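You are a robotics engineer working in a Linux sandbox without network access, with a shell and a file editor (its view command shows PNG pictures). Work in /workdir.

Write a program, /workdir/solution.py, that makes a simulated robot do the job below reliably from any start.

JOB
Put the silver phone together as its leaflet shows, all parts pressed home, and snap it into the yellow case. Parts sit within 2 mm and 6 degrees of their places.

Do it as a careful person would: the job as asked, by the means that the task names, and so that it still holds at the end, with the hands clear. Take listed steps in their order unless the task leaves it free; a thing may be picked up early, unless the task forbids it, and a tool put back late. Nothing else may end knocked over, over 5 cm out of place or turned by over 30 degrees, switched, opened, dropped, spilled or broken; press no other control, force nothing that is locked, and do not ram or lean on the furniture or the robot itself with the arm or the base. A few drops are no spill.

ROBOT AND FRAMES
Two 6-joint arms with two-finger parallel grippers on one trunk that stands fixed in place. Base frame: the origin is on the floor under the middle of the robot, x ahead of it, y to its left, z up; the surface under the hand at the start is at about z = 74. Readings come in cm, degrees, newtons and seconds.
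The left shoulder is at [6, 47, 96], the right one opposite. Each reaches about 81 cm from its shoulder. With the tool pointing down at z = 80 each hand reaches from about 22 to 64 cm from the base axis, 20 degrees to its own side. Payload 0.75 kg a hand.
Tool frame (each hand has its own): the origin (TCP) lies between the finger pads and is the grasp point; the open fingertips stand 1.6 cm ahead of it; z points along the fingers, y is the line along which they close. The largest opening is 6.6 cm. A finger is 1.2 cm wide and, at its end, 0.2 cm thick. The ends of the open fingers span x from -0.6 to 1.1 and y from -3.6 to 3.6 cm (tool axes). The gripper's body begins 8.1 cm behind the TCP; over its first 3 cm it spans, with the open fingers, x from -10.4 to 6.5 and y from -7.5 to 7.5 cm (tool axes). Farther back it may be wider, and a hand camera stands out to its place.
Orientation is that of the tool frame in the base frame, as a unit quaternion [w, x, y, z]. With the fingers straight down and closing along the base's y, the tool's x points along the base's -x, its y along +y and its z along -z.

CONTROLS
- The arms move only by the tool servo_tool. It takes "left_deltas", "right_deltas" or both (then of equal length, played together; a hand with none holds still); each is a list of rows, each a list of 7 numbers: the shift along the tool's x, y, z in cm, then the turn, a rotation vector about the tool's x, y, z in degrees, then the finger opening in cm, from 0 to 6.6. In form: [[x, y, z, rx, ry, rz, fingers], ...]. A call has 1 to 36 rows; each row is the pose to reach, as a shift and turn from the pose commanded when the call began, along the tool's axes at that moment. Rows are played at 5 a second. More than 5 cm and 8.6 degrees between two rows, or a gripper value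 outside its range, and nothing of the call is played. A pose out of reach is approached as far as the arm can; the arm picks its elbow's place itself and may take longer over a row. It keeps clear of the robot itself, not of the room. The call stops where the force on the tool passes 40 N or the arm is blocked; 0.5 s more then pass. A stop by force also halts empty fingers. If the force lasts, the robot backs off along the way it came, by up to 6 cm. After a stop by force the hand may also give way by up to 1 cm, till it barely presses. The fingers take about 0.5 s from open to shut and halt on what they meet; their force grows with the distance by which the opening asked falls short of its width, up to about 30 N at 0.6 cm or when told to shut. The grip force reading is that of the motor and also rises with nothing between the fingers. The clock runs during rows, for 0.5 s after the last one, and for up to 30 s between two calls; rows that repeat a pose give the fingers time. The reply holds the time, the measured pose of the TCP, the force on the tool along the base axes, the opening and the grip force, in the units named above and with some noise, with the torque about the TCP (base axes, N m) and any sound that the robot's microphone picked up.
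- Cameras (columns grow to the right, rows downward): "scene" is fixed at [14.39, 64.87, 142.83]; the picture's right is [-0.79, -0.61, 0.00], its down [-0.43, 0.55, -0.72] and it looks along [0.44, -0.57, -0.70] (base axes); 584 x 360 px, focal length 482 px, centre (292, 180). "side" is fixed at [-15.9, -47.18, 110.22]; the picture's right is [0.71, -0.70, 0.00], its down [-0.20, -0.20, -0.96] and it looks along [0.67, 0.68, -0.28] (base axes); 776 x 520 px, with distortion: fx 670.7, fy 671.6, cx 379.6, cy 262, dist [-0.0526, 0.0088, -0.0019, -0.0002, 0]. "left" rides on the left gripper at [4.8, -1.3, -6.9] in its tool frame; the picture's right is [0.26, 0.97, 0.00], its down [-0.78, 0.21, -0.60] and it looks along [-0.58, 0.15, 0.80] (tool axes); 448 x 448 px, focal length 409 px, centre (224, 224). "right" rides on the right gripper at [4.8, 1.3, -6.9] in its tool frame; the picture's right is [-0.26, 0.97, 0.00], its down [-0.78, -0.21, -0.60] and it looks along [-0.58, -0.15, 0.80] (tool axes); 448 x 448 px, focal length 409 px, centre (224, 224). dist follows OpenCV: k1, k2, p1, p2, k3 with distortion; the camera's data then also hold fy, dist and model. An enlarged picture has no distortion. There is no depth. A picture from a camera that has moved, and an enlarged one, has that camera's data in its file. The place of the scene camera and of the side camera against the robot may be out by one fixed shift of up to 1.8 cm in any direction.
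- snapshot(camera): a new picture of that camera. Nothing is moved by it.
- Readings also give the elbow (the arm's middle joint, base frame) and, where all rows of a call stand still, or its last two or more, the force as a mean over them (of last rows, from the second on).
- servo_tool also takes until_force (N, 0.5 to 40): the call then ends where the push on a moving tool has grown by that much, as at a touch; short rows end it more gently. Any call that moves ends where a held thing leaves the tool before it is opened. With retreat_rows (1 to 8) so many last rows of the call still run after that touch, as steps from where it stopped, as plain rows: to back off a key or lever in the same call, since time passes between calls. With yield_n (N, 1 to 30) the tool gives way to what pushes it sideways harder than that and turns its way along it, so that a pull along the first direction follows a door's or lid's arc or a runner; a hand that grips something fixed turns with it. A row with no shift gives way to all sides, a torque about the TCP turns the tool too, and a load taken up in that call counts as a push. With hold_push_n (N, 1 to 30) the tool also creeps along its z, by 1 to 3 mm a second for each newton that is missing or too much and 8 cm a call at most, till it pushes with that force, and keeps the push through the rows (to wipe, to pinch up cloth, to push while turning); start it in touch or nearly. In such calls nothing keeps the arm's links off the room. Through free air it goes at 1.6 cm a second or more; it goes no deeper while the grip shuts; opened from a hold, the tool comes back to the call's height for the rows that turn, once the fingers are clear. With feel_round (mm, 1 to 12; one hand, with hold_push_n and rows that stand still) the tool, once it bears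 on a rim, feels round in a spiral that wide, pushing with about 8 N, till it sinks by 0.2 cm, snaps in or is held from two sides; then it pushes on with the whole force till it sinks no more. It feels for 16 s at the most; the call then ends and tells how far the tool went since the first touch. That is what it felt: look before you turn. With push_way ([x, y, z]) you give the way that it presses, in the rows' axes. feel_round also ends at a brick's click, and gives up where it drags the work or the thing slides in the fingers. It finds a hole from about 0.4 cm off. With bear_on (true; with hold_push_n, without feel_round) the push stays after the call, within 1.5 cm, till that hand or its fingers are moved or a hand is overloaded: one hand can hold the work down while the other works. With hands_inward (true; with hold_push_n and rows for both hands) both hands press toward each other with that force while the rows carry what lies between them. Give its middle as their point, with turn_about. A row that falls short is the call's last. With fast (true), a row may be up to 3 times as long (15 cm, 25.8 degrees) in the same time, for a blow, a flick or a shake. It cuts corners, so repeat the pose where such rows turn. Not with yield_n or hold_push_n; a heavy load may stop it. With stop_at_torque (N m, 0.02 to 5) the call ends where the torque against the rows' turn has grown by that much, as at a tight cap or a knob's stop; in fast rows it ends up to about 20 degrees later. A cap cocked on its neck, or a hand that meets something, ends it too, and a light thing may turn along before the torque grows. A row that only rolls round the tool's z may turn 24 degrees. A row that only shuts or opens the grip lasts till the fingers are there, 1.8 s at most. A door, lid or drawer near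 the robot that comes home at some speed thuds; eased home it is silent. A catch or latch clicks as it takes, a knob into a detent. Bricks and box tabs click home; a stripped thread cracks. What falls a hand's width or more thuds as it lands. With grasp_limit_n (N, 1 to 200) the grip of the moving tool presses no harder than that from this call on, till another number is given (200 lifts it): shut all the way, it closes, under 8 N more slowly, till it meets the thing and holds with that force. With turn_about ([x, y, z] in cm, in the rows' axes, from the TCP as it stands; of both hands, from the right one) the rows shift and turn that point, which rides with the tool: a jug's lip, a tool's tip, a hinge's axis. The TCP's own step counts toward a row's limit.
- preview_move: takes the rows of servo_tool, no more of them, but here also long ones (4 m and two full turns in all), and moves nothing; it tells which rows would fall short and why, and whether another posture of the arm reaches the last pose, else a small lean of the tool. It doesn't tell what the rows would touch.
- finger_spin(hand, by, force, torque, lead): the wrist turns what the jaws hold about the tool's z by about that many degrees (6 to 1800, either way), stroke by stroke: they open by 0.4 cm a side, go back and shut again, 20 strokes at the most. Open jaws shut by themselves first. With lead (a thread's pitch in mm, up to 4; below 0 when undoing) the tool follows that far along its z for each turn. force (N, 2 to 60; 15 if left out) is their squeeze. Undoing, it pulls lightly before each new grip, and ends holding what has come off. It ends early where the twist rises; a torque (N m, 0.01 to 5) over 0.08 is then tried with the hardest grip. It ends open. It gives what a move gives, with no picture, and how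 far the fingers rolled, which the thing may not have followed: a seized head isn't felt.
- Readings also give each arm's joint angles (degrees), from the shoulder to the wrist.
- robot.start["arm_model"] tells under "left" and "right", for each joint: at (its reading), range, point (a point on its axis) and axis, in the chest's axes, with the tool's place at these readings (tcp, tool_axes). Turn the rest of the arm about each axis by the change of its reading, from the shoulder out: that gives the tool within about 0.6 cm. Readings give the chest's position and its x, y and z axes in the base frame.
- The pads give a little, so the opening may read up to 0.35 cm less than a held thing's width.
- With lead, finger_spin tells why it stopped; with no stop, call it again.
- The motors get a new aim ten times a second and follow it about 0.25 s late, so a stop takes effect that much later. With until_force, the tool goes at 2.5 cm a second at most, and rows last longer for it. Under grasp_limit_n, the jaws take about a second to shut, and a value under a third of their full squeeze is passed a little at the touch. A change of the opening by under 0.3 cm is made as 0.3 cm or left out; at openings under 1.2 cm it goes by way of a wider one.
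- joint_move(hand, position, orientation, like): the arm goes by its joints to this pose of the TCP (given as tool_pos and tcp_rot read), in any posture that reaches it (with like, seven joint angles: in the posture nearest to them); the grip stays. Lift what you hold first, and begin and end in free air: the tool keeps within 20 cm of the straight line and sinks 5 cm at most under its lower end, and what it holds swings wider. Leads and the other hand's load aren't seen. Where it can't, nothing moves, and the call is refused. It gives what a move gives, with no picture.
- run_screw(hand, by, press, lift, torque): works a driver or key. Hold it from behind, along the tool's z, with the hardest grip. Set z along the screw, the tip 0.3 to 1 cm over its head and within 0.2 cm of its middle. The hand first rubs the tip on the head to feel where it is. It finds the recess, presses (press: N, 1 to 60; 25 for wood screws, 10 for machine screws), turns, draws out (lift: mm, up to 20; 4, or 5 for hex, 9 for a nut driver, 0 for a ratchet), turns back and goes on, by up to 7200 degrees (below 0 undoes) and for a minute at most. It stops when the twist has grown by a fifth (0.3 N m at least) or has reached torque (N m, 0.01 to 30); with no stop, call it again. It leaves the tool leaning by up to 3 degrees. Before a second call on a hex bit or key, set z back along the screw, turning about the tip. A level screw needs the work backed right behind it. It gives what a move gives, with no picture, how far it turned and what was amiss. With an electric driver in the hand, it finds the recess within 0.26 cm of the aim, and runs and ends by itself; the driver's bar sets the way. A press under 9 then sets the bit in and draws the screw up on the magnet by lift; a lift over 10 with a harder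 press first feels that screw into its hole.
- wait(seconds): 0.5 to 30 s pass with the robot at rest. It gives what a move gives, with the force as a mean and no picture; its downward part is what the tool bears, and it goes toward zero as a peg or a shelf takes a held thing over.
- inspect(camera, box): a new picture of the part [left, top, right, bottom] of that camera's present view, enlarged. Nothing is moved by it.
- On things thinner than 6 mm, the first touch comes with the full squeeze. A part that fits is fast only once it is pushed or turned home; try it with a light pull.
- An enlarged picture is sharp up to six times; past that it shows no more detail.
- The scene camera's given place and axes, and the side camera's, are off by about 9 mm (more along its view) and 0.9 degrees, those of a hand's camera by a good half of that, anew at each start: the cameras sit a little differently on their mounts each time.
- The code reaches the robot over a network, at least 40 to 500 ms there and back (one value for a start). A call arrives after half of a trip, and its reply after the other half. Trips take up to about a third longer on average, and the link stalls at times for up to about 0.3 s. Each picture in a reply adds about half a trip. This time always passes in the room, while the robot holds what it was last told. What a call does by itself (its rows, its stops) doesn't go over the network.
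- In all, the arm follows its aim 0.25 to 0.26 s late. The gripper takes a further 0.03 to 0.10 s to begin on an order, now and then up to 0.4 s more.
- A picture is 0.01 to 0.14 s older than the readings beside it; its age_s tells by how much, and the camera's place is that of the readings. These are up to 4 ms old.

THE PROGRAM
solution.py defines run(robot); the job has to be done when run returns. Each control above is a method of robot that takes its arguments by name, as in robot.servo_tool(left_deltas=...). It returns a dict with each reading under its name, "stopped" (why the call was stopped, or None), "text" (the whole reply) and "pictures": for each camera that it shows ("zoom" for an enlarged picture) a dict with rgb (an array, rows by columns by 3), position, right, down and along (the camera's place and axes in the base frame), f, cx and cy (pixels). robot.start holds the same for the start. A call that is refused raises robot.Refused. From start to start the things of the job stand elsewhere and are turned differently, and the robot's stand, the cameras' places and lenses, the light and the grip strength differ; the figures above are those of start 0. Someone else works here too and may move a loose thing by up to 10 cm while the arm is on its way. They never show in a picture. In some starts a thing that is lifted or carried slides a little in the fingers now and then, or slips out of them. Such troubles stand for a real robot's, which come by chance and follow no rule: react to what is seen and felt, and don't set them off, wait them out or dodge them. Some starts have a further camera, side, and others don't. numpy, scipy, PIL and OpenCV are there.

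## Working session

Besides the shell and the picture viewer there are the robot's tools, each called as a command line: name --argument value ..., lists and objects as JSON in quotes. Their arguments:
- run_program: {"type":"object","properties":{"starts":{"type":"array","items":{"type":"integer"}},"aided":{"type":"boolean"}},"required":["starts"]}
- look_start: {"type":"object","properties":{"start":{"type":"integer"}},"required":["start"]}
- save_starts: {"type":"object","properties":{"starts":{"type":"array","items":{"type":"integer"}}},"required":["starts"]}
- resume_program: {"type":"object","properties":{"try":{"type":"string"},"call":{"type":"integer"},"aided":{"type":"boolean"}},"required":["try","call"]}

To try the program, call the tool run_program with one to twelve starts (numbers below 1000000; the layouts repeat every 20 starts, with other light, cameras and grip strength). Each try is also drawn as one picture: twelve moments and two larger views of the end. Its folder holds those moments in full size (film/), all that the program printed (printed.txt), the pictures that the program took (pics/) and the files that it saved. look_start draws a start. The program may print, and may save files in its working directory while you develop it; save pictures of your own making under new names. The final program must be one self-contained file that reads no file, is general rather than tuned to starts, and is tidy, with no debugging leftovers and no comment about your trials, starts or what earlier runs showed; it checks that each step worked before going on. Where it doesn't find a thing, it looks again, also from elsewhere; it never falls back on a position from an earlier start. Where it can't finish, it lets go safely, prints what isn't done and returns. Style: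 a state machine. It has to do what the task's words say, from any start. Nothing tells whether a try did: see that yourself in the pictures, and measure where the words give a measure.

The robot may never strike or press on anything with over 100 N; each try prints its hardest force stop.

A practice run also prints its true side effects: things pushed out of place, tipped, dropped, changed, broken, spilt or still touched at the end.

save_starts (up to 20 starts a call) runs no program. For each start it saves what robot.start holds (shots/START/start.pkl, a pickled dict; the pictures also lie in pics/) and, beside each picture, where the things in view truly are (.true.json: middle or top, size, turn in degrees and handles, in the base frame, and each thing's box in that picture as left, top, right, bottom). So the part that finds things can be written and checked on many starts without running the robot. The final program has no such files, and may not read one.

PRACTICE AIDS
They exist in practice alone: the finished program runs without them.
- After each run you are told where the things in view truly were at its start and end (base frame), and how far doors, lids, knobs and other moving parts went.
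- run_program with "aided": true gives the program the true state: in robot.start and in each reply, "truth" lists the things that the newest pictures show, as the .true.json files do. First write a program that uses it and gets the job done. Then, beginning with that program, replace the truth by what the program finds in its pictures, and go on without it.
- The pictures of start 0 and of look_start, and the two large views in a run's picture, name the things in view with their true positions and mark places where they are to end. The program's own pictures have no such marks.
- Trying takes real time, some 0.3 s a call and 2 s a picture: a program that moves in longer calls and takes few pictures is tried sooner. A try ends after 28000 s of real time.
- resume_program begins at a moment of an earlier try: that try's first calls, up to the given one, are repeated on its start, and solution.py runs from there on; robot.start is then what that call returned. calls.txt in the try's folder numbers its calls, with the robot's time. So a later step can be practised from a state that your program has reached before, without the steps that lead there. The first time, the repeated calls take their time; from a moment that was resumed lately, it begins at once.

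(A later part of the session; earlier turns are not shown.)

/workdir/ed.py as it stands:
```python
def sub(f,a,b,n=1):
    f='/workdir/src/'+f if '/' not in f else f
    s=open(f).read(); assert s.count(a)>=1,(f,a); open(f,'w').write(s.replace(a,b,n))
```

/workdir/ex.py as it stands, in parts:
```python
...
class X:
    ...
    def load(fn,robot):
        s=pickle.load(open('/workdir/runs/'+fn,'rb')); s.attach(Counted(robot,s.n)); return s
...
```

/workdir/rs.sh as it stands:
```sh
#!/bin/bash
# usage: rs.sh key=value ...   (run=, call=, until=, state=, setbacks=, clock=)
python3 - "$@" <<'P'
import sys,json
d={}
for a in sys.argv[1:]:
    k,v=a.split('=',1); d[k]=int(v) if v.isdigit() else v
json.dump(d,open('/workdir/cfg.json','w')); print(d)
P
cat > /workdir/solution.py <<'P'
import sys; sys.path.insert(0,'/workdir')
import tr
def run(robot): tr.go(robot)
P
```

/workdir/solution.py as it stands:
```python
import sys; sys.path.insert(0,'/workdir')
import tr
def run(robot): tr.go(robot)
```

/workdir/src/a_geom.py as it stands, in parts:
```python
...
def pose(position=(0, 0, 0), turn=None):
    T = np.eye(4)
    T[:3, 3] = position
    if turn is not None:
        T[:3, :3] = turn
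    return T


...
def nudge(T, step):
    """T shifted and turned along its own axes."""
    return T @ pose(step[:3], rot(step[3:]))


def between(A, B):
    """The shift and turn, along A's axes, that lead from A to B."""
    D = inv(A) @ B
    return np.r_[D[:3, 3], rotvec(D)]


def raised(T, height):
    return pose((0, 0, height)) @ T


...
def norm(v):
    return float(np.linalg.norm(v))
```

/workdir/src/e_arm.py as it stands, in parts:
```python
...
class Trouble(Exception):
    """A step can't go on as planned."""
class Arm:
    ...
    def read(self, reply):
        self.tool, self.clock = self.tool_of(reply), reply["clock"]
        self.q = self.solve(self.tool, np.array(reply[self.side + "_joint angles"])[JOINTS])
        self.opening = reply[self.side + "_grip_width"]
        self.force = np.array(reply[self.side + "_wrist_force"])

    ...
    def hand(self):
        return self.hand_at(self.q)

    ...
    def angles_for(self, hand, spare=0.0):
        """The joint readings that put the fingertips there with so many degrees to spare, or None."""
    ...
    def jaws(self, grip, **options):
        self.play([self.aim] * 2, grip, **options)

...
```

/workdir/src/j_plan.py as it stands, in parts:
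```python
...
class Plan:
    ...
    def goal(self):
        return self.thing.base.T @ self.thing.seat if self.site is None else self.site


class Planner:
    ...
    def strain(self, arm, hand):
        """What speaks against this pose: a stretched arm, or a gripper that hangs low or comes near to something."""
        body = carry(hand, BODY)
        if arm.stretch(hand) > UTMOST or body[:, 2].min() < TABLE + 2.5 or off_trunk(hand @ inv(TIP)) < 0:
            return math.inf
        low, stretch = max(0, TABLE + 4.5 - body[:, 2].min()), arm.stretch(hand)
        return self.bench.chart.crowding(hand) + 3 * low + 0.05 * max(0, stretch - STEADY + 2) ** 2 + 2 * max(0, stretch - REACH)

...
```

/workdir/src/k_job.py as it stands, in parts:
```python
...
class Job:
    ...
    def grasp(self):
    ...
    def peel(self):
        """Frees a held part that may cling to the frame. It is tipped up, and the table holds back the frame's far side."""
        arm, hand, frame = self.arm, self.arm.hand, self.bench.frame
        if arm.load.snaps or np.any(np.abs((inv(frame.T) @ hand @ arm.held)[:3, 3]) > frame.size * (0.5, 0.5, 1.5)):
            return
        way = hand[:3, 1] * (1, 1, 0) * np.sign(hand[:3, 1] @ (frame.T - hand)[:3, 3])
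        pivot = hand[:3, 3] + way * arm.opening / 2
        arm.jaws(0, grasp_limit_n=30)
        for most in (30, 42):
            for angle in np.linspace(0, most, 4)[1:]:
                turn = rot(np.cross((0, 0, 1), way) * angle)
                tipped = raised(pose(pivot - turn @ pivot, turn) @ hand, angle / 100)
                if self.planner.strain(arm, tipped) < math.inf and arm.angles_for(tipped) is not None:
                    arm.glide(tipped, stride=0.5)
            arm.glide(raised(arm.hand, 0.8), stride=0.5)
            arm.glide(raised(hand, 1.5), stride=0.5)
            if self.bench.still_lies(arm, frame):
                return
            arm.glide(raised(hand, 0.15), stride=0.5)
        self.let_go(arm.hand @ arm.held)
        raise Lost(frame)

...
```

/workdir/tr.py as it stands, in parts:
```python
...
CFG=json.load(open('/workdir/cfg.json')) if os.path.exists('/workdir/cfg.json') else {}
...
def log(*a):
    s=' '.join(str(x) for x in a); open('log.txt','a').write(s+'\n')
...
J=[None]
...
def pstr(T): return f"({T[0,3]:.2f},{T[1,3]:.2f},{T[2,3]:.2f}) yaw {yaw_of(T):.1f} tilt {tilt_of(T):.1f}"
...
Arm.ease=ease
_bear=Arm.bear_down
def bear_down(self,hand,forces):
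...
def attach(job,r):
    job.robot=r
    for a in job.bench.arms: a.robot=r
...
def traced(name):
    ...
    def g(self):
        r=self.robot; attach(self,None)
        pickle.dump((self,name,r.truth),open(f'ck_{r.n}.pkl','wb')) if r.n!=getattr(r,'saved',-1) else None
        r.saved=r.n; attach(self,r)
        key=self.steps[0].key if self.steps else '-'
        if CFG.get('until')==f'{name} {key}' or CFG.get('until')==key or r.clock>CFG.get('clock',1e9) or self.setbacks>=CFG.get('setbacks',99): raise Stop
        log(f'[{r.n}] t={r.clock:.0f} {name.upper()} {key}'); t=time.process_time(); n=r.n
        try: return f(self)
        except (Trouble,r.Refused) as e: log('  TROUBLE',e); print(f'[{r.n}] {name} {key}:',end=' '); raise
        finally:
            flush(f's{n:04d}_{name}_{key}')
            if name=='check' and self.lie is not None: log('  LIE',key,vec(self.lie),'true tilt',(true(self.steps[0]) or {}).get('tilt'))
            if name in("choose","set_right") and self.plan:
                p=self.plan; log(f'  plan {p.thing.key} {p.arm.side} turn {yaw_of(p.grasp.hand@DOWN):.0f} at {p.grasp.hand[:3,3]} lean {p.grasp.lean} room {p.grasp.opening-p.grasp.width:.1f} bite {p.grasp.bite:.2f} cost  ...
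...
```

```bash
cd /workdir && grep -n "" runs/073_start92/log.txt | sed -n '/t=[0-9]* CHOOSE speaker/,/NEXT_STEP speaker/p' | grep -v "follow\|held s" | cut -c1-210 | head -90
```

```text
210:[321] t=516 CHOOSE speaker
211:  plan speaker right turn 0 at [-0.3   0.    0.15] lean 12 room 1.4 bite 0.29 cost 1.13 seat cpu 0.1
212:[321] t=516 GRASP speaker
213:  [324] see speaker s1.00 v1.00 (31.86,-12.16,75.35) yaw 60.6 tilt 0.1 moved [-0.03  0.03  0.05 -0.1   0.03  0.14] true [32.3, -12.4] z[75.3, 75.7] yaw -120.0 tilt 0
214:  [326] see speaker s1.00 v1.00 (31.84,-12.15,75.34) yaw 60.6 tilt 0.2 moved [-0.01  0.03  0.04  0.12  0.12  0.01] true [32.3, -12.4] z[75.3, 75.7] yaw -120.0 tilt 0
215:  [326] ease 0 calls [-0.02 -0.07 -0.08 -0.14] -> [-0.02 -0.07 -0.08 -0.14] -0.07551483434299655
216:  [327] ease 0 calls [ 0.1  -0.01  0.02 -0.15] -> [ 0.1  -0.01  0.02 -0.15] 0.01901569116998303
218:  [330] clasp right width 1.64 opening 1.56 force 8.6
220:[333] t=534 LOWER speaker
221:  [336] see frame s0.94 v0.47 (32.04,7.81,74.05) yaw -90.8 tilt 0.0 moved [-0.03  0.02  0.02  0.06  0.05 -0.02] true [32.8, 7.6] z[74.0, 74.6] yaw -92.0 tilt 0
225:  [347] ease 6 calls [-0.04  0.01 -0.1  -0.28] -> [-0.02 -0.    0.06  0.03] 0.12463662288399746
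226:[349] t=559 CHECK speaker
227:  [353] see frame s0.91 v0.30 (32.02,7.82,73.98) yaw -91.1 tilt 0.1 moved [-0.02 -0.01 -0.05 -0.02 -0.09 -0.28] true [32.8, 7.6] z[74.0, 74.6] yaw -92.0 tilt 0
228:  [353] see speaker s0.86 v1.00 (33.50,2.55,74.25) yaw -90.1 tilt 0.3 moved [ 0.05  0.04  0.02  0.39 -0.16  1.01] true [34.2, 2.3] z[74.3, 74.7] yaw 88.0 tilt 1
229:  [356] see frame s0.81 v0.34 (32.01,7.80,74.03) yaw -91.1 tilt 0.2 moved [ 0.02 -0.02 -0.   -0.16 -0.09 -0.03] true [32.8, 7.6] z[74.0, 74.6] yaw -92.0 tilt 0
230:  [356] see speaker s0.98 v1.00 (33.45,2.52,74.32) yaw -91.0 tilt 1.4 moved [ 0.02 -0.03  0.06 -1.35 -0.36 -0.99] true [34.2, 2.3] z[74.3, 74.7] yaw 88.0 tilt 1
231:  FUSED [0.05 0.04 0.15 0.37 0.05 1.03] [ 0.06  0.01  0.18 -1.06 -0.44  0.03] => [ 0.05  0.02  0.19 -0.44 -0.23  0.47] true [34.2, 2.3] z[74.3, 74.7] yaw 88.0 tilt 1
232:  LIE speaker [ 0.05  0.02  0.19 -0.44 -0.23  0.47] true tilt 1
233:[356] t=575 PRESS speaker
234:  [362] ease 3 calls [ 0.09 -0.14 -0.02 -0.07] -> [-0.06  0.04 -0.02  0.04] 0.15687544666901942
235:  [364] bear 14 [-0.01  0.07  0.08] low 0.03 [-0.7  0.8 19.1]
236:[365] t=592 CHECK speaker
237:  [367] see frame s0.86 v0.35 (32.00,7.80,73.99) yaw -91.1 tilt 0.3 moved [ 0.   -0.01 -0.04 -0.26 -0.07 -0.05] true [32.8, 7.6] z[74.0, 74.6] yaw -92.0 tilt 0
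238:  [367] see speaker s0.90 v1.00 (33.45,2.53,74.18) yaw -91.7 tilt 6.0 moved [ 0.05  0.02  0.05  0.16 -5.84 -0.55] true [34.2, 2.3] z[74.1, 74.7] yaw 88.0 tilt 7
239:  [370] see frame s0.89 v0.40 (32.03,7.80,74.01) yaw -91.1 tilt 0.1 moved [ 0.    0.01 -0.02  0.05 -0.03 -0.  ] true [32.8, 7.6] z[74.0, 74.6] yaw -92.0 tilt 0
240:  [370] see speaker s0.92 v1.00 (33.48,2.54,74.20) yaw -92.1 tilt 6.4 moved [-0.01  0.02  0.02  0.49 -0.06 -0.58] true [34.2, 2.3] z[74.1, 74.7] yaw 88.0 tilt 7
241:  FUSED [ 0.05  0.02  0.08  0.16 -5.84 -0.55] [ 0.05  0.03  0.07  0.61 -6.27 -1.04] => [ 0.05  0.02  0.09  0.34 -6.28 -0.66] true [34.2, 2.3] z[74.1, 74.7] yaw 88.0 tilt 7
242:  LIE speaker [ 0.05  0.02  0.09  0.34 -6.28 -0.66] true tilt 7
243:[370] t=602 PRESS speaker
244:  [374] ease 1 calls [-0.02 -0.11  0.08  0.06] -> [0.02 0.06 0.11 0.17] 0.10793594873527468
245:  [376] bear 22 [-0.03  0.    0.08] low 0.02 [  4.9 -10.6  29.6]
246:[377] t=615 CHECK speaker
247:  [379] see frame s0.92 v0.31 (32.05,7.79,74.01) yaw -91.1 tilt 0.1 moved [ 0.01  0.02 -0.02 -0.01 -0.09 -0.02] true [32.8, 7.6] z[74.0, 74.6] yaw -92.0 tilt 0
248:  [379] see speaker s0.80 v1.00 (33.51,2.52,74.19) yaw -90.8 tilt 6.2 moved [ 0.05  0.04  0.03  0.5  -6.05  0.37] true [34.2, 2.3] z[74.1, 74.7] yaw 88.0 tilt 7
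249:  [382] see frame s0.85 v0.34 (32.02,7.82,74.02) yaw -91.2 tilt 0.2 moved [-0.02 -0.02 -0.01 -0.12 -0.13 -0.05] true [32.8, 7.6] z[74.0, 74.6] yaw -92.0 tilt 0
250:  [382] see speaker s0.95 v1.00 (33.46,2.54,74.22) yaw -91.5 tilt 6.4 moved [ 0.   -0.02  0.02 -0.99  0.19 -0.51] true [34.2, 2.3] z[74.1, 74.7] yaw 88.0 tilt 7
251:  FUSED [ 0.05  0.04  0.06  0.5  -6.05  0.37] [ 0.05  0.01  0.08 -0.53 -6.25 -0.34] => [ 0.05  0.02  0.09  0.02 -6.39 -0.14] true [34.2, 2.3] z[74.1, 74.7] yaw 88.0 tilt 7
252:  LIE speaker [ 0.05  0.02  0.09  0.02 -6.39 -0.14] true tilt 7
253:[382] t=624 PRESS speaker
254:  [385] ease 0 calls [-0.04  0.08 -0.13 -0.13] -> [-0.04  0.08 -0.13 -0.13] -0.12793879903561844
255:  [387] bear 29 [-0.02  0.07  0.12] low 0.00 [ 2.5 -5.8 31.9]
256:[388] t=635 CHECK speaker
257:  [390] see frame s0.85 v0.35 (32.00,7.80,73.99) yaw -91.1 tilt 0.3 moved [ 0.02 -0.03 -0.05 -0.27 -0.12  0.02] true [32.8, 7.6] z[74.0, 74.6] yaw -92.0 tilt 0
258:  [390] see speaker s0.91 v1.00 (33.44,2.53,74.16) yaw -91.7 tilt 5.7 moved [ 0.04  0.01  0.04 -0.44 -5.52 -0.62] true [34.2, 2.3] z[74.1, 74.7] yaw 88.0 tilt 7
259:  [393] see frame s0.89 v0.39 (32.02,7.80,74.04) yaw -91.1 tilt 0.1 moved [ 0.    0.    0.01  0.1  -0.07 -0.02] true [32.8, 7.6] z[74.0, 74.6] yaw -92.0 tilt 0
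260:  [393] see speaker s0.92 v1.00 (33.48,2.55,74.21) yaw -91.3 tilt 6.2 moved [-0.01  0.03  0.02  0.7  -0.2   0.31] true [34.2, 2.3] z[74.1, 74.7] yaw 88.0 tilt 7
261:  FUSED [ 0.04  0.01  0.07 -0.44 -5.52 -0.62] [ 0.04  0.03  0.06  0.09 -6.1  -0.19] => [ 0.05  0.02  0.09 -0.16 -6.24 -0.33] true [34.2, 2.3] z[74.1, 74.7] yaw 88.0 tilt 7
262:  LIE speaker [ 0.05  0.02  0.09 -0.16 -6.24 -0.33] true tilt 7
263:[393] t=646 SET_RIGHT speaker
264:[393] t=646 CHOOSE speaker
265:  plan speaker right turn 180 at [-0.3   0.    0.27] lean -12 room 0.3 bite 0.17 cost 7.76 seat cpu 0.1
266:[393] t=646 GRASP speaker
267:  [396] see frame s0.92 v0.74 (32.00,7.79,74.04) yaw -91.2 tilt 0.1 moved [ 0.02 -0.02  0.01  0.09 -0.   -0.03] true [32.8, 7.6] z[74.0, 74.6] yaw -92.0 tilt 0
268:  [398] see frame s0.89 v0.55 (32.00,7.80,74.01) yaw -91.2 tilt 0.0 moved [-0.    0.   -0.02  0.04 -0.01  0.02] true [32.8, 7.6] z[74.0, 74.6] yaw -92.0 tilt 0
269:  [405] ease 6 calls [-0.03 -0.07 -0.46  0.08] -> [-0.03 -0.02  0.03 -0.09] 0.12883775859002355
270:  [409] ease 4 calls [-0.03 -0.02 -0.39 -0.09] -> [-0.09 -0.09 -0.26  0.06] inf
272:  TROUBLE the fingers can't get beside the loudspeaker
273:[410] t=673 BACK_OFF speaker
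274:[411] t=675 CHOOSE speaker
275:  plan speaker right turn 180 at [-0.3   0.    0.27] lean -12 room 0.3 bite 0.17 cost 7.76 seat cpu 0.0
276:[411] t=675 CHECK speaker
277:  [414] see frame s0.91 v0.30 (32.01,7.88,74.00) yaw -91.1 tilt 0.1 moved [-0.09  0.01 -0.03  0.05 -0.1   0.01] true [32.8, 7.7] z[74.0, 74.6] yaw -92.0 tilt 0
278:  [414] see speaker s0.84 v1.00 (33.46,2.61,74.21) yaw -94.6 tilt 6.6 moved [ 0.01 -0.02  0.    0.27 -0.23 -3.14] true [34.2, 2.4] z[74.1, 74.7] yaw 88.0 tilt 7
279:  [417] see frame s0.88 v0.34 (32.00,7.87,74.02) yaw -91.2 tilt 0.1 moved [-0.   -0.01 -0.01 -0.08 -0.04 -0.03] true [32.8, 7.7] z[74.0, 74.6] yaw -92.0 tilt 0
280:  [417] see speaker s0.88 v1.00 (33.44,2.59,74.20) yaw -91.1 tilt 6.5 moved [ 0.02 -0.01 -0.01 -1.19  0.27  3.63] true [34.2, 2.4] z[74.1, 74.7] yaw 88.0 tilt 7
281:  FUSED [ 0.05  0.02  0.09  0.28 -6.48 -3.45] [ 0.05  0.01  0.07 -1.06 -6.3   0.02] => [ 0.04  0.02  0.09 -0.42 -5.71 -1.06] true [34.2, 2.4] z[74.1, 74.7] yaw 88.0 tilt 7
282:  LIE speaker [ 0.04  0.02  0.09 -0.42 -5.71 -1.06] true tilt 7
283:[417] t=689 SET_RIGHT speaker
284:[417] t=689 CHOOSE speaker
285:  plan speaker right turn 0 at [-0.3   0.    0.28] lean 12 room 0.3 bite 0.16 cost 8.28 seat cpu 0.1
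286:[417] t=689 GRASP speaker
287:  [421] see frame s0.91 v0.36 (32.04,7.88,74.02) yaw -91.2 tilt 0.2 moved [-0.01  0.03 -0.01 -0.15  0.09 -0.06] true [32.8, 7.7] z[74.0, 74.6] yaw -92.0 tilt 0
288:  [423] see frame s0.86 v0.28 (32.04,7.88,74.01) yaw -91.2 tilt 0.2 moved [-0.    0.01 -0.02 -0.16 -0.04 -0.06] true [32.8, 7.7] z[74.0, 74.6] yaw -92.0 tilt 0
289:  [431] ease 7 calls [-0.05 -0.03 -0.33 -0.24] -> [-0.01 -0.01  0.05 -0.02] 0.12398806061702317
290:  [435] ease 4 calls [-0.01 -0.01 -0.37 -0.02] -> [-0.09 -0.04 -0.31 -0.09] inf
292:  TROUBLE the fingers can't get beside the loudspeaker
293:[436] t=725 BACK_OFF speaker
294:[437] t=727 CHOOSE speaker
295:  plan speaker right turn 0 at [-0.3   0.    0.28] lean 12 room 0.3 bite 0.16 cost 8.28 seat cpu 0.0
296:[437] t=727 CHECK speaker
297:  [440] see frame s0.91 v0.31 (32.04,7.93,74.00) yaw -90.9 tilt 0.2 moved [-0.05 -0.   -0.03  0.11 -0.14  0.27] true [32.8, 7.7] z[74.0, 74.6] yaw -92.0 tilt 0
298:  [440] see speaker s0.82 v1.00 (33.51,2.67,74.22) yaw -92.8 tilt 6.2 moved [-0.    0.03  0.    0.43 -0.33 -0.85] true [34.2, 2.5] z[74.1, 74.7] yaw 88.0 tilt 7
299:  [443] see frame s0.88 v0.34 (32.06,7.90,74.02) yaw -90.9 tilt 0.2 moved [ 0.02  0.02 -0.01 -0.13 -0.1  -0.02] true [32.8, 7.7] z[74.0, 74.6] yaw -92.0 tilt 0
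300:  [443] see speaker s0.93 v1.00 (33.51,2.64,74.21) yaw -91.3 tilt 6.1 moved [ 0.01 -0.01  0.   -0.9   0.29  1.57] true [34.2, 2.5] z[74.1, 74.7] yaw 88.0 tilt 7
301:  FUSED [ 0.05  0.02  0.09  0.06 -6.05 -1.84] [ 0.05  0.01  0.08 -0.78 -5.92 -0.4 ] => [ 0.05  0.02  0.09 -0.4  -5.72 -0.72] true [34.2, 2.5] z[74.1, 74.7] yaw 88.0 tilt 7
302:  LIE speaker [ 0.05  0.02  0.09 -0.4  -5.72 -0.72] true tilt 7
303:[443] t=743 SET_RIGHT speaker
304:[443] t=743 CHOOSE speaker
305:  plan speaker right turn 0 at [-0.3   0.    0.28] lean 12 room 0.3 bite 0.17 cost 10.20 seat cpu 0.1
306:[443] t=743 GRASP speaker
```

```bash
cd /workdir && grep -n "" runs/073_start92/log.txt | sed -n '306,/NEXT_STEP speaker/p' | grep -v "follow\|held s\|see frame\|FUSED" | cut -c1-170 | head -70; grep -n "CLOCK\|t=" runs/073_start92/log.txt | tail -1
```

```text
306:[443] t=743 GRASP speaker
309:  [467] ease 17 calls [-0.1   0.05 -0.19 -0.17] -> [ 0.01 -0.02 -0.06  0.07] 0.10556866831423406
310:  [471] ease 4 calls [ 0.01 -0.02 -0.47  0.07] -> [ 0.   -0.01 -0.03 -0.11] -0.0034441033750027827
312:  [474] clasp right width 1.64 opening 1.56 force 7.7
313:  TROUBLE the right arm can't reach that far
314:[480] t=814 BACK_OFF speaker
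315:  TROUBLE the right arm can't reach that far
316:[483] t=818 BACK_OFF speaker
317:[484] t=820 LOWER speaker
322:  [503] ease 10 calls [-0.06  0.11 -0.15 -0.26] -> [ 0.02  0.06  0.05 -0.29] inf
325:  [505] ease 1 calls [ 0.03  0.05  0.02 -0.37] -> [ 0.01 -0.01 -0.01 -0.2 ] 0.019017885980005644
326:[507] t=858 CHECK speaker
328:  [511] see speaker s0.89 v1.00 (33.60,2.22,74.23) yaw -87.8 tilt 0.4 moved [-0.02 -0.04 -0.03 -0.3  -0.21  0.01] true [34.3, 2.0] z[74.2, 74.6] yaw 91.0 tilt 0
330:  [514] see speaker s0.87 v1.00 (33.61,2.22,74.20) yaw -87.1 tilt 0.5 moved [-0.02 -0.02 -0.   -0.03  0.    0.67] true [34.3, 2.0] z[74.2, 74.6] yaw 91.0 tilt 0
332:  LIE speaker [ 0.   -0.02  0.09 -0.52  0.05  0.52] true tilt 0
333:[514] t=874 PRESS speaker
334:  [517] ease 0 calls [ 0.06  0.02 -0.1   0.05] -> [ 0.06  0.02 -0.1   0.05] -0.09637007496992567
335:  [519] bear 14 [-0.05  0.02  0.04] low -0.01 [-1.1  0.6 21.2]
336:[520] t=886 CHECK speaker
338:  [522] see speaker s0.86 v1.00 (33.60,2.20,74.12) yaw -87.6 tilt 0.2 moved [ 0.01 -0.   -0.02  0.13  0.14  0.21] true [34.3, 2.0] z[74.1, 74.5] yaw 91.0 tilt 0
340:  [525] see speaker s0.99 v1.00 (33.65,2.20,74.10) yaw -87.4 tilt 1.6 moved [-0.03  0.04 -0.05  1.57  0.73  0.14] true [34.3, 2.0] z[74.1, 74.5] yaw 91.0 tilt 0
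342:  LIE speaker [ 0.01 -0.    0.01  0.33  0.19  0.36] true tilt 0
343:[525] t=896 NEXT_STEP speaker
436:[641] t=1069 FINISH -
```

```bash
cd /workdir && python3 - <<'P'
from ed import sub
sub('k_job.py','''        for most in (30, 42):
            for angle in np.linspace(0, most, 4)[1:]:
                turn = rot(np.cross((0, 0, 1), way) * angle)
                tipped = raised(pose(pivot - turn @ pivot, turn) @ hand, angle / 100)
                if self.planner.strain(arm, tipped) < math.inf and arm.angles_for(tipped) is not None:
                    arm.glide(tipped, stride=0.5)
            arm.glide(raised(arm.hand, 0.8), stride=0.5)
            arm.glide(raised(hand, 1.5), stride=0.5)
''','''        for most in (30, 42):
            turns = [(rot(np.cross((0, 0, 1), way) * angle), angle / 100) for angle in np.linspace(0, most, 4)[1:]]
            path = [raised(pose(pivot - turn @ pivot, turn) @ hand, lift) for turn, lift in turns]
            path = [tipped for tipped in path if self.planner.strain(arm, tipped) < math.inf
                    and all(arm.angles_for(raised(tipped, z)) is not None for z in (0, 0.8))]
            for stage in [*path, raised([hand, *path][-1], 0.8), raised(hand, 1.5)]:
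                arm.glide(stage, stride=0.5)
''')
s=open('tr.py').read()
s=s.replace("_bear=Arm.bear_down","""_glide=Arm.glide; DROPPED=set()
def glide(self,hand,*a,**k):
    job=J[0]; key=self.load and self.load.key; names=[f.name for f in traceback.extract_stack()[-9:]]
    if key and key in str(CFG.get('drop','')).split(',') and key not in DROPPED and 'lower' in names and norm(hand[:2,3]-self.hand[:2,3])>3 and key==job.steps[0].key:
        DROPPED.add(key); rng=np.random.default_rng(int(abs(job.robot.start['left_tool_pos'][0])*1000)+len(key)*7+ord(key[0])+CFG.get('seed',0))
        if rng.random()<CFG.get('chance',100)/100:
            f=rng.uniform(.1,1); end=job.plan.goal@job.plan.grasp.hand; P=self.hand[:3,3]+f*(end-self.hand)[:3,3]*(1,1,0)
            mid=pose(P,nudge(self.hand,f*between(self.hand,hand))[:3,:3]); tip=np.r_[rng.normal(size=2)*(14 if self.load.size.max()<5.5 else 4),0].clip(-25,25)
            mid=next((m for m in (mid@pose(turn=rot(tip)),mid,self.hand) if self.angles_for(m,3) is not None and job.planner.strain(self,m)<math.inf),self.hand)
            _glide(self,mid,None,3); self.jaws(self.opening+.9); self.jaws(0); log('  DROP on purpose',key,pstr(mid@self.held)); self.aim,self.aim_known=self.tool,False
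            raise Trouble('dropped on purpose')
    return _glide(self,hand,*a,**k)
Arm.glide=glide
_bear=Arm.bear_down""")
open('tr.py','w').write(s)
P
mkdir -p old/src_ctx12 && cp src/*.py old/src_ctx12/ && ./rs.sh drop=logic,earpiece,camera,charger,motor,speaker,battery,screen,frame chance=45 clock=2600 && python3 -c "import tr" && cat ls.py
```

```text
{'drop': 'logic,earpiece,camera,charger,motor,speaker,battery,screen,frame', 'chance': 45, 'clock': 2600}
# short summary of run logs: python3 ls.py 040 [starts...]
import sys,glob,re
run=sys.argv[1]
for d in sorted(glob.glob(f'/workdir/runs/{run}_start*'),key=lambda s:int(s.split('start')[1])):
    n=d.split('start')[1]
    if len(sys.argv)>2 and n not in sys.argv[2:]: continue
    try: L=open(d+'/log.txt').read().split('\n')
    except OSError: print(n,'no log'); continue
    out=[]; st=''; t=0
    for l in L:
        m=re.match(r'\[(\d+)\] t=(\d+) (\w+) (\S+)',l)
        if m:
            st=f'{m[1]}:{m[3].lower()} {m[4]}'; t=m[2]
            if m[3]=='NEXT_STEP': out.append('+'+m[4][:4])
            if m[3]=='GRASP': out.append('g')
            if m[3]=='PRESS': out.append('p')
        elif 'MISS on' in l: out.append('M')
        elif 'FUSED' in l: out.append('f')
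        elif 'TROUBLE' in l: out.append(f'\n   !{st}:{l.split("TROUBLE")[1][:70]}\n  ')
        elif l.startswith('  plan') and 'site' in l: w=l.split(); out.append(f'mv({w[1]},{w[2][0]})')
        elif 'thud' in l or 'crack' in l: out.append('<'+l.strip()[:50]+'>')
    print(n,f't={t}',''.join(o if len(o)==1 else ' '+o+' ' for o in out).replace('  ',' '))
```

run_program --starts '[93,94,95,96,97,98,99,100,101,102]' --aided true

```text
start 93: the program did not end by itself; ended at 702 s after 390 calls; force stops 0; side effects: none; picture: runs/074_start93/film.png
truly, at the start (base frame, cm): yellow phone case middle [41.5, -9.7, 74.4], turned -78.0 degrees; earpiece speaker middle [30.2, 19.0, 75.5], turned -18.0 degrees; square loudspeaker middle [29.8, -29.8, 75.5], turned -113.0 degrees; vibration motor middle [28.8, -35.2, 75.5], turned -21.0 degrees; silver phone frame middle [23.7, -9.8, 74.3], turned -76.0 degrees; green logic board middle [34.6, 6.6, 75.4], turned -108.0 degrees; steel shield lid middle [37.6, 11.4, 75.4], turned -94.0 degrees; camera module middle [38.7, 16.3, 75.5], turned -117.0 degrees; blue charging board middle [30.8, -24.4, 75.5], turned -93.0 degrees; slim red battery middle [28.7, 6.5, 75.3], turned 129.0 degrees; black touch screen middle [38.1, -31.4, 75.4], turned -104.0 degrees; square parts board middle [32.5, 12.5, 74.6], turned -108.0 degrees; square parts board middle [34.7, -30.7, 74.6], turned -101.0 degrees; smartphone leaflet middle [63.2, -18.4, 87.3], turned -101.0 degrees; green plug middle [37.1, 37.1, 74.5], turned -90.0 degrees
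truly, at the end (base frame, cm): yellow phone case middle [41.5, -9.7, 74.4], turned -78.0 degrees; earpiece speaker middle [26.8, 0.8, 74.7], turned -126.0 degrees; square loudspeaker middle [29.8, -29.8, 75.5], turned -113.0 degrees; vibration motor middle [28.8, -35.2, 75.5], turned -21.0 degrees; silver phone frame middle [29.8, -4.2, 74.3], turned -75.0 degrees; green logic board middle [29.0, -1.4, 74.3], turned -75.0 degrees; steel shield lid middle [28.9, -1.4, 74.5], turned -74.0 degrees; camera module middle [38.7, 16.4, 75.5], turned -116.0 degrees; blue charging board middle [30.8, -24.4, 75.5], turned -93.0 degrees; slim red battery middle [28.6, 6.4, 75.2], turned 128.0 degrees; black touch screen middle [38.1, -31.4, 75.4], turned -104.0 degrees; square parts board middle [34.7, -30.7, 74.6], turned -101.0 degrees; green lead middle [25.9, 40.5, 74.2]; square parts board middle [32.5, 12.6, 74.6], turned -107.0 degrees; green plug middle [37.1, 37.1, 74.5], turned -90.0 degrees; green plug middle [37.1, 43.9, 74.5], turned -90.0 degrees
[79] grasp logic: Setback: stopped in row 3 (right hand): the held thing left the tool; the commanded pose is now the measured one
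[89] grasp logic: Setback: the phone isn't where it was
[132] lower logic: Setback: dropped on purpose
Not yet in its seat: logic board
Pressed home: logic board
Pressed home: shield lid
[247] lower earpiece: Setback: dropped on purpose

start 94: the simulator could not run this start; take another

start 95: the program ran to its end; ended at 1243 s after 612 calls; force stops 0; side effects: none; picture: runs/074_start95/film.png
truly, at the start (base frame, cm): yellow phone case middle [40.7, 5.9, 74.4], turned 147.0 degrees; earpiece speaker middle [30.2, 34.7, 75.5], turned -28.0 degrees; square loudspeaker middle [33.4, -13.6, 75.5], turned -124.0 degrees; vibration motor middle [31.3, -18.7, 75.5], turned -32.0 degrees; silver phone frame middle [27.6, 6.4, 74.3], turned -89.0 degrees; green logic board middle [32.3, 21.6, 75.4], turned -118.0 degrees; steel shield lid middle [36.2, 25.8, 75.4], turned -104.0 degrees; camera module middle [38.2, 30.4, 75.5], turned -127.0 degrees; blue charging board middle [35.5, -8.5, 75.5], turned -104.0 degrees; slim red battery middle [43.1, -5.8, 74.5], turned 84.0 degrees; black touch screen middle [41.3, -16.8, 75.4], turned -115.0 degrees; square parts board middle [38.0, -15.5, 74.6], turned -112.0 degrees; square parts board middle [31.3, 27.8, 74.6], turned -118.0 degrees; smartphone leaflet middle [62.7, 9.4, 87.3], turned -94.0 degrees; open red phone middle [40.2, -53.8, 75.6], turned -93.0 degrees; blue silicone pad middle [32.0, -53.8, 75.4], turned -88.0 degrees
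truly, at the end (base frame, cm): yellow phone case middle [44.9, 9.9, 74.4], turned 144.0 degrees; earpiece speaker middle [49.8, 7.9, 74.4], turned 144.0 degrees; square loudspeaker middle [39.8, 11.7, 74.5], turned -36.0 degrees; vibration motor middle [41.7, 14.3, 74.4], turned 145.0 degrees; silver phone frame middle [44.9, 9.9, 74.5], turned 144.0 degrees; green logic board middle [47.3, 8.2, 74.4], turned 144.0 degrees; steel shield lid middle [47.3, 8.3, 74.6], turned 144.0 degrees; camera module middle [48.4, 5.9, 74.5], turned 145.0 degrees; blue charging board middle [40.8, 13.1, 74.5], turned 144.0 degrees; slim red battery middle [43.9, 10.6, 74.5], turned 145.0 degrees; black touch screen middle [44.9, 9.9, 74.9], turned 144.0 degrees; square parts board middle [31.3, 27.8, 74.6], turned -118.0 degrees; blue silicone pad middle [32.0, -53.8, 75.4], turned -88.0 degrees; green plug middle [37.2, 52.1, 74.5], turned -90.0 degrees; green lead middle [25.9, 55.5, 74.2]; square parts board middle [38.0, -15.5, 74.6], turned -112.0 degrees
Pressed home: logic board
Pressed home: shield lid
Pressed home: earpiece
Pressed home: camera module
[267] lower charger: Setback: dropped on purpose
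Pressed home: charging board
Pressed home: vibration motor
Pressed home: loudspeaker
Pressed home: battery
[524] lower screen: Setback: something is in the way of the screen
Pressed home: screen
[551] size_up frame: Setback: the yellow case isn't where it was
[572] lower frame: Setback: dropped on purpose
Not yet in its seat: phone
Pressed home: phone
The phone is put together and in its case.
calls 612 pics 172 clock 1243

start 96: the program ran to its end; ended at 2032 s after 1336 calls; force stops 0; side effects: none; picture: runs/074_start96/film.png
truly, at the start (base frame, cm): yellow phone case middle [55.4, 8.6, 74.4], turned 117.0 degrees; earpiece speaker middle [46.4, 36.2, 75.5], turned -7.0 degrees; square loudspeaker middle [42.0, -11.9, 75.5], turned -124.0 degrees; vibration motor middle [39.9, -17.0, 75.5], turned -32.0 degrees; silver phone frame middle [39.2, 12.2, 74.3], turned -79.0 degrees; green logic board middle [53.2, 24.8, 75.4], turned -97.0 degrees; steel shield lid middle [55.2, 30.1, 75.4], turned -83.0 degrees; camera module middle [55.4, 35.2, 75.5], turned -106.0 degrees; blue charging board middle [44.0, -6.8, 75.5], turned -104.0 degrees; slim red battery middle [58.7, 7.5, 75.0], turned -2.0 degrees; black touch screen middle [49.8, -15.2, 75.4], turned -115.0 degrees; square parts board middle [46.6, -13.8, 74.6], turned -112.0 degrees; square parts board middle [50.0, 30.3, 74.6], turned -97.0 degrees
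truly, at the end (base frame, cm): yellow phone case middle [55.4, 8.6, 74.4], turned 117.0 degrees; earpiece speaker middle [33.0, 6.9, 74.3], turned -100.0 degrees; square loudspeaker middle [34.4, 0.3, 74.3], turned -171.0 degrees; vibration motor middle [30.9, -3.3, 74.3], turned -98.0 degrees; silver phone frame middle [33.5, 1.6, 74.3], turned -99.0 degrees; green logic board middle [33.9, 4.5, 74.3], turned -99.0 degrees; steel shield lid middle [33.8, 4.5, 74.5], turned -98.0 degrees; camera module middle [35.5, 6.5, 74.3], turned -99.0 degrees; blue charging board middle [32.5, -3.5, 74.3], turned -99.0 degrees; slim red battery middle [58.7, 7.5, 75.0], turned -2.0 degrees; black touch screen middle [49.8, -15.2, 75.4], turned -115.0 degrees; square parts board middle [50.0, 30.3, 74.6], turned -97.0 degrees; blue silicone pad middle [47.0, -48.8, 75.4], turned -88.0 degrees; square parts board middle [46.6, -13.8, 74.6], turned -112.0 degrees; green lead middle [40.9, 60.5, 74.2]; open red phone middle [55.2, -48.8, 75.6], turned -93.0 degrees
Pressed home: logic board
Pressed home: shield lid
Pressed home: earpiece
Pressed home: camera module
Pressed home: charging board
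[294] lower motor: Setback: dropped on purpose
Pressed home: vibration motor
[353] lower speaker: Setback: dropped on purpose
[371] lower speaker: Setback: stopped in row 8 (right hand): the held thing left the tool; the commanded pose is now the measured one
[392] lower speaker: Setback: stopped in row 15 (right hand): the held thing left the tool; the commanded pose is now the measured one
[858] choose speaker: Setback: the loudspeaker is nowhere to be seen
[1335] choose speaker: Setback: the loudspeaker is nowhere to be seen
Not done: loudspeaker, battery, screen, phone
calls 1336 pics 889 clock 2032

start 97: the simulator could not run this start; take another

start 98: the simulator could not run this start; take another

start 99: the program ran to its end; ended at 1211 s after 578 calls; force stops 0; side effects: none; picture: runs/074_start99/film.png
truly, at the start (base frame, cm): yellow phone case middle [43.3, -4.7, 74.4], turned -78.0 degrees; earpiece speaker middle [35.1, 21.2, 75.5], turned -9.0 degrees; square loudspeaker middle [38.3, -28.0, 75.5], turned -106.0 degrees; vibration motor middle [38.0, -33.5, 75.5], turned -14.0 degrees; silver phone frame middle [29.4, -3.5, 74.3], turned -125.0 degrees; green logic board middle [41.5, 9.6, 75.4], turned -99.0 degrees; steel shield lid middle [43.7, 14.9, 75.4], turned -85.0 degrees; camera module middle [44.0, 19.9, 75.5], turned -108.0 degrees; blue charging board middle [38.7, -22.5, 75.5], turned -86.0 degrees; slim red battery middle [26.8, 0.8, 74.6], turned -108.0 degrees; black touch screen middle [46.8, -28.6, 75.4], turned -97.0 degrees; square parts board middle [43.3, -28.3, 74.6], turned -94.0 degrees; square parts board middle [38.5, 15.1, 74.6], turned -99.0 degrees; smartphone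 leaflet middle [67.8, 3.0, 87.3], turned -79.0 degrees
truly, at the end (base frame, cm): yellow phone case middle [43.3, -4.7, 74.4], turned -78.0 degrees; earpiece speaker middle [41.0, 0.1, 74.4], turned -78.0 degrees; square loudspeaker middle [45.8, -9.5, 74.5], turned 102.0 degrees; vibration motor middle [42.6, -10.2, 74.5], turned 102.0 degrees; silver phone frame middle [43.3, -4.7, 74.5], turned -78.0 degrees; green logic board middle [42.7, -1.9, 74.4], turned -78.0 degrees; steel shield lid middle [42.6, -1.9, 74.6], turned -78.0 degrees; camera module middle [43.4, 0.6, 74.5], turned -78.0 degrees; blue charging board middle [44.1, -9.8, 74.5], turned -78.0 degrees; slim red battery middle [43.5, -6.0, 74.5], turned -78.0 degrees; black touch screen middle [43.3, -4.7, 74.9], turned -78.0 degrees; green lead middle [30.9, 45.5, 74.2]; green plug middle [42.2, 42.1, 74.5], turned -90.0 degrees; square parts board middle [43.3, -28.3, 74.6], turned -94.0 degrees; green plug middle [42.2, 48.9, 74.5], turned -90.0 degrees; square parts board middle [38.4, 15.2, 74.6], turned -98.0 degrees
Pressed home: logic board
Pressed home: shield lid
Pressed home: earpiece
Pressed home: camera module
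Pressed home: charging board
[346] lower motor: Setback: dropped on purpose
Pressed home: vibration motor
Pressed home: loudspeaker
[446] grasp battery: Setback: the battery isn't where it was
[465] lower battery: Setback: the phone isn't where it was
Pressed home: battery
Pressed home: screen
Pressed home: phone
The phone is put together and in its case.
calls 578 pics 175 clock 1210

start 100: the program ran to its end; ended at 1540 s after 857 calls; force stops 0; side effects: none; picture: runs/074_start100/film.png
truly, at the start (base frame, cm): yellow phone case middle [48.8, 7.9, 74.4], turned -98.0 degrees; earpiece speaker middle [36.4, 33.9, 75.5], turned 19.0 degrees; square loudspeaker middle [46.5, -13.7, 75.5], turned -113.0 degrees; vibration motor middle [45.4, -19.1, 75.5], turned -21.0 degrees; silver phone frame middle [34.5, 6.3, 74.3], turned -106.0 degrees; green logic board middle [47.4, 26.4, 75.4], turned -71.0 degrees; steel shield lid middle [46.9, 32.1, 75.4], turned -57.0 degrees; camera module middle [45.0, 36.7, 75.5], turned -80.0 degrees; blue charging board middle [48.3, -6.1, 75.2], turned 94.0 degrees; slim red battery middle [46.9, -4.6, 74.6], turned -10.0 degrees; black touch screen middle [54.8, -15.3, 75.4], turned -104.0 degrees; square parts board middle [42.2, 30.0, 74.6], turned -71.0 degrees; square parts board middle [51.4, -14.6, 74.6], turned -101.0 degrees; smartphone leaflet middle [67.1, 22.0, 87.3], turned -97.0 degrees
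truly, at the end (base frame, cm): yellow phone case middle [48.7, 7.9, 74.4], turned -98.0 degrees; earpiece speaker middle [48.2, 13.2, 74.4], turned -97.0 degrees; square loudspeaker middle [49.5, 2.5, 74.5], turned 82.0 degrees; vibration motor middle [46.3, 3.0, 74.4], turned -98.0 degrees; silver phone frame middle [48.7, 7.9, 74.5], turned -98.0 degrees; green logic board middle [49.1, 10.8, 74.4], turned -98.0 degrees; steel shield lid middle [49.0, 10.8, 74.6], turned -97.0 degrees; camera module middle [50.7, 12.8, 74.5], turned -98.0 degrees; blue charging board middle [47.8, 2.8, 74.5], turned -100.0 degrees; slim red battery middle [48.5, 6.6, 74.5], turned -98.0 degrees; black touch screen middle [48.7, 7.9, 74.9], turned -98.0 degrees; square parts board middle [42.1, 30.0, 74.6], turned -71.0 degrees; blue silicone pad middle [42.0, -48.8, 75.4], turned -88.0 degrees; open red phone middle [50.2, -48.8, 75.6], turned -93.0 degrees; green lead middle [35.9, 60.5, 74.2]; green plug middle [47.1, 57.1, 74.5], turned -90.0 degrees
Pressed home: logic board
Pressed home: shield lid
[198] lower earpiece: Setback: dropped on purpose
Pressed home: earpiece
Pressed home: camera module
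[469] lower charger: Setback: dropped on purpose
Pressed home: charging board
Pressed home: vibration motor
Pressed home: loudspeaker
[650] lower battery: Setback: dropped on purpose
Pressed home: battery
[714] lower screen: Setback: dropped on purpose
[767] grasp screen: Setback: the fingers can't get beside the screen
Pressed home: screen
Pressed home: phone
The phone is put together and in its case.
calls 857 pics 293 clock 1540

start 101: the simulator could not run this start; take another

start 102: the simulator could not run this start; take another
```

```bash
cd /workdir; df -h . /tmp | cat; free -m; du -sh runs; ls -d runs/074*; python3 ls.py 074; for s in 93 94 97 98 101 102; do echo "== $s"; ls runs/074_start$s 2>/dev/null | wc -l; tail -n 2 runs/074_start$s/log.txt 2>/dev/null | cut -c1-200; tail -n 2 runs/074_start$s/calls.txt 2>/dev/null; done; ps aux --sort=-%mem | head -5 | cut -c1-150
```

```text
Filesystem      Size  Used Avail Use% Mounted on
/dev/vda        252G   75G  6.8G  92% /
/dev/vda        252G   75G  6.8G  92% /
               total        used        free      shared  buff/cache   available
Mem:            3984         369        3439          13         436        3614
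Swap:              0           0           0
73G	runs
runs/074_start100
runs/074_start101
runs/074_start102
runs/074_start93
runs/074_start94
runs/074_start95
runs/074_start96
runs/074_start97
runs/074_start98
runs/074_start99
93 t=493  mv(frame,r) g 
  !67:grasp logic: stopped in row 3 (right hand): the held thing left the tool; the comm
  mv(frame,r) g 
  !86:grasp logic: the phone isn't where it was
  mv(frame,r) gg 
  !129:lower logic: dropped on purpose
  fgfp +logi gfp +shie g 
  !244:lower earpiece: dropped on purpose
  
94 t=854  mv(frame,l) ggfp +logi gfp +shie g 
  !191:lower earpiece: stopped in row 16 (left hand): the held thing left the tool; the comm
  
  !280:check earpiece: the earpiece isn't where it was
  
  !360:check earpiece: the earpiece isn't where it was
  gg 
  !515:grasp earpiece: the fingers missed the earpiece
  
  !596:check earpiece: the earpiece isn't where it was
  
95 t=1237  mv(frame,l) ggfp +logi gfp +shie gfpf +earp gfp +came g 
  !264:lower charger: dropped on purpose
  gfp +char gfpf +moto gfpf +spea gfp +batt g 
  !485:lower screen: something is in the way of the screen
  p +scre 
  !547:size_up frame: the yellow case isn't where it was
  g 
  !569:lower frame: dropped on purpose
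  gp +fram 
96 t=2021  mv(frame,l) ggfp +logi gfp +shie gfpf +earp gfp +came gfp +char g 
  !291:lower motor: dropped on purpose
  gfpf +moto g 
  !350:lower speaker: dropped on purpose
  g 
  !370:lower speaker: stopped in row 8 (right hand): the held thing left the tool; the comm
  g 
  !391:lower speaker: stopped in row 15 (right hand): the held thing left the tool; the com
  
  !394:choose speaker: the loudspeaker is nowhere to be seen
  
  !858:choose speaker: the loudspeaker is nowhere to be seen
  
97 t=567  mv(frame,r) gg 
  !100:lower logic: dropped on purpose
  gfp +logi gfp +shie g 
  !223:lower earpiece: dropped on purpose
  fgfgfpf +earp gfp +came g 
  !368:lower charger: dropped on purpose
  
98 t=751  mv(frame,l) ggfp +logi gg 
  !138:lower shield: stopped in row 5 (left hand): the held thing left the tool; the comma
  fg 
  !151:grasp shield: stopped in row 4 (left hand): the held thing left the tool; the comma
  fg 
  !172:grasp shield: stopped in row 4 (left hand): the held thing left the tool; the comma
  fg 
  !195:grasp shield: stopped in row 4 (left hand): the held thing left the tool; the comma
  fg 
  !218:grasp shield: stopped in row 1 (left hand): the held thing left the tool; the comma
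  fgfp +shie gfpf +earp g 
  !322:lower camera: dropped on purpose
  gfp +came gfp +char g 
  !438:lower motor: dropped on purpose
  
99 t=1204  mv(battery,r) g mv(frame,r) ggfp +logi gfp +shie gfpf +earp gfp +came gfp +char g 
  !343:lower motor: dropped on purpose
  gfpf +moto gfpf +spea g 
  !444:grasp battery: the battery isn't where it was
  g 
  !463:lower battery: the phone isn't where it was
  fp +batt gp +scre gp +fram 
100 t=1535  mv(frame,l) ggfp +logi gfp +shie g 
  !195:lower earpiece: dropped on purpose
  gfpf +earp gfp +came g <[468] heard: thud> 
  !466:lower charger: dropped on purpose
  gfp +char gfpfpf +moto gfpf +spea g 
  !647:lower battery: dropped on purpose
  gfp +batt g 
  !711:lower screen: dropped on purpose
  g 
  !723:grasp screen: the fingers can't get beside the screen
  gp +scre gp +fram 
101 t=780  mv(battery,l) g mv(frame,l) gg 
  !126:lower logic: dropped on purpose
  g 
  !134:grasp logic: the logic board isn't where it was
  gfp +logi g 
  !203:check shield: the phone isn't where it was
  fgfp +shie gfpf +earp gfp +came gfp +char gfpf +moto g 
  !457:lower speaker: dropped on purpose
  
102 t=718  mv(frame,r) gg 
  !105:lower logic: dropped on purpose
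  gfp +logi gfp +shie gfpf +earp gfp +came g 
  !290:lower charger: dropped on purpose
  gfp +char gfpf +moto g 
  !417:lower speaker: dropped on purpose
  
== 93
53
[247] t=490 BACK_OFF earpiece
[249] t=493 CHOOSE earpiece
389 699.3 s servo_tool
390 701.7 s servo_tool
== 94
52
[599] t=854 BACK_OFF earpiece
[599] t=854 CHOOSE earpiece
== 97
70
[371] t=565 BACK_OFF charger
[373] t=567 CHOOSE charger
== 98
104
[441] t=748 BACK_OFF motor
[443] t=751 CHOOSE motor
== 101
95
[461] t=777 BACK_OFF speaker
[463] t=780 CHOOSE speaker
== 102
81
[420] t=714 BACK_OFF speaker
[422] t=718 CHOOSE speaker
USER       PID %CPU %MEM    VSZ   RSS TTY      STAT START   TIME COMMAND
root         1  0.4  0.3  67428 15208 ?        S<Ll Jan01   8:10 /process_api --firecracker-init --addr 0.0.0.0:2024 --max-ws-buffer-size 32768 --bloc
agent    32100  0.0  0.1   7112  4220 ?        R    01:44   0:00 ps aux --sort=-%mem
agent    32102  0.0  0.0   7696  3360 ?        S    01:44   0:00 cut -c1-150
```

```bash
cd /workdir && (dmesg 2>/dev/null | grep -i -E "oom|killed" | tail -8); du -ch runs/074_start99/ck_* | tail -1; du -sh runs/074_start99/pics runs/074_start99; ls -la runs/074_start99/ck_* | head -3; find runs -name "ck_*.pkl" -printf "%s\n" | awk '{s+=$1} END {print s/1e9, "GB in my checkpoints"}'; for s in 93 94 97 98 101 102; do stat -c "%y %n" runs/074_start$s/log.txt; wc -l < runs/074_start$s/calls.txt; done 2>&1 | cut -c1-120
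```

```text
1.1G	total
51M	runs/074_start99/pics
1.1G	runs/074_start99
-rw-r--r-- 1 agent agent 16634263 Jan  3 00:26 runs/074_start99/ck_0.pkl
-rw-r--r-- 1 agent agent 17733176 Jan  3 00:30 runs/074_start99/ck_105.pkl
-rw-r--r-- 1 agent agent 17733173 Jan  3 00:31 runs/074_start99/ck_115.pkl
70.4368 GB in my checkpoints
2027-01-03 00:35:35.508685759 +0000 runs/074_start93/log.txt
390
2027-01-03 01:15:04.774784648 +0000 runs/074_start94/log.txt
bash: line 691: runs/074_start94/calls.txt: No such file or directory
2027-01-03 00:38:12.976691514 +0000 runs/074_start97/log.txt
bash: line 691: runs/074_start97/calls.txt: No such file or directory
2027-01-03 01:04:46.060749740 +0000 runs/074_start98/log.txt
bash: line 691: runs/074_start98/calls.txt: No such file or directory
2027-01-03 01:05:34.668751517 +0000 runs/074_start101/log.txt
bash: line 691: runs/074_start101/calls.txt: No such file or directory
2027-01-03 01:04:49.580749869 +0000 runs/074_start102/log.txt
bash: line 691: runs/074_start102/calls.txt: No such file or directory
```

```bash
cd /workdir && for d in runs/0*; do n=${d:5:3}; case "$d" in runs/074_*|runs/073_start84|runs/073_start85|runs/073_start92) ;; *) rm -f "$d"/ck_*.pkl;; esac; done; df -h . | tail -1
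python3 - <<'P'
s=open('/workdir/tr.py').read()
s=s.replace("r=self.robot; attach(self,None)\n","r=self.robot; attach(self,None)\n        for a in self.bench.arms: a.lens.blurs={}; a.lens.rgb=a.lens.rgb.astype(np.uint8)\n",1)
open('/workdir/tr.py','w').write(s)
P
for s in 93 94 96 97 98 101 102; do echo "== $s"; grep -A3 "DROP on\|left the tool" runs/074_start$s/log.txt | tail -4 | cut -c1-160; tail -n 3 runs/074_start$s/log.txt | cut -c1-200; done
```

```text
/dev/vda        252G   21G   61G  26% /
== 93
  DROP on purpose earpiece (27.56,3.67,77.96) yaw -65.2 tilt 17.0
  TROUBLE dropped on purpose
[247] t=490 BACK_OFF earpiece
[249] t=493 CHOOSE earpiece
  TROUBLE dropped on purpose
[247] t=490 BACK_OFF earpiece
[249] t=493 CHOOSE earpiece
== 94
  TROUBLE stopped in row 16 (left hand): the held thing left the tool; the commanded pose is now the measured one
[192] t=282 BACK_OFF earpiece
[194] t=284 CHOOSE earpiece
  [280] see earpiece s0.66 v1.00 (37.14,2.68,73.99) yaw -1.3 tilt 3.0 moved [ 5.91 -1.65 -6.19 12.22 26.95 64.82] true [36.2, 13.4] z[74.8, 76.2] yaw -176.0 til
  TROUBLE the earpiece isn't where it was
[599] t=854 BACK_OFF earpiece
[599] t=854 CHOOSE earpiece
== 96
  TROUBLE stopped in row 15 (right hand): the held thing left the tool; the commanded pose is now the measured one
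[392] t=603 BACK_OFF speaker
[394] t=605 CHOOSE speaker
  TROUBLE the loudspeaker is nowhere to be seen
[1335] t=2021 CHOOSE speaker
  plan speaker right turn 0 at [-0.3   0.    0.09] lean 0 room 1.4 bite 0.29 cost 0.36 seat cpu 0.0
[1335] t=2021 FINISH speaker
== 97
  DROP on purpose charger (30.32,-17.08,77.66) yaw -89.9 tilt 9.3
  TROUBLE dropped on purpose
[371] t=565 BACK_OFF charger
[373] t=567 CHOOSE charger
  TROUBLE dropped on purpose
[371] t=565 BACK_OFF charger
[373] t=567 CHOOSE charger
== 98
  DROP on purpose motor (31.31,-9.66,77.64) yaw -62.0 tilt 18.1
  TROUBLE dropped on purpose
[441] t=748 BACK_OFF motor
[443] t=751 CHOOSE motor
  TROUBLE dropped on purpose
[441] t=748 BACK_OFF motor
[443] t=751 CHOOSE motor
== 101
  DROP on purpose speaker (33.70,-3.58,77.64) yaw -61.9 tilt 10.9
  TROUBLE dropped on purpose
[461] t=777 BACK_OFF speaker
[463] t=780 CHOOSE speaker
  TROUBLE dropped on purpose
[461] t=777 BACK_OFF speaker
[463] t=780 CHOOSE speaker
== 102
  DROP on purpose speaker (28.12,-17.21,77.63) yaw 32.3 tilt 5.2
  TROUBLE dropped on purpose
[420] t=714 BACK_OFF speaker
[422] t=718 CHOOSE speaker
  TROUBLE dropped on purpose
[420] t=714 BACK_OFF speaker
[422] t=718 CHOOSE speaker
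```

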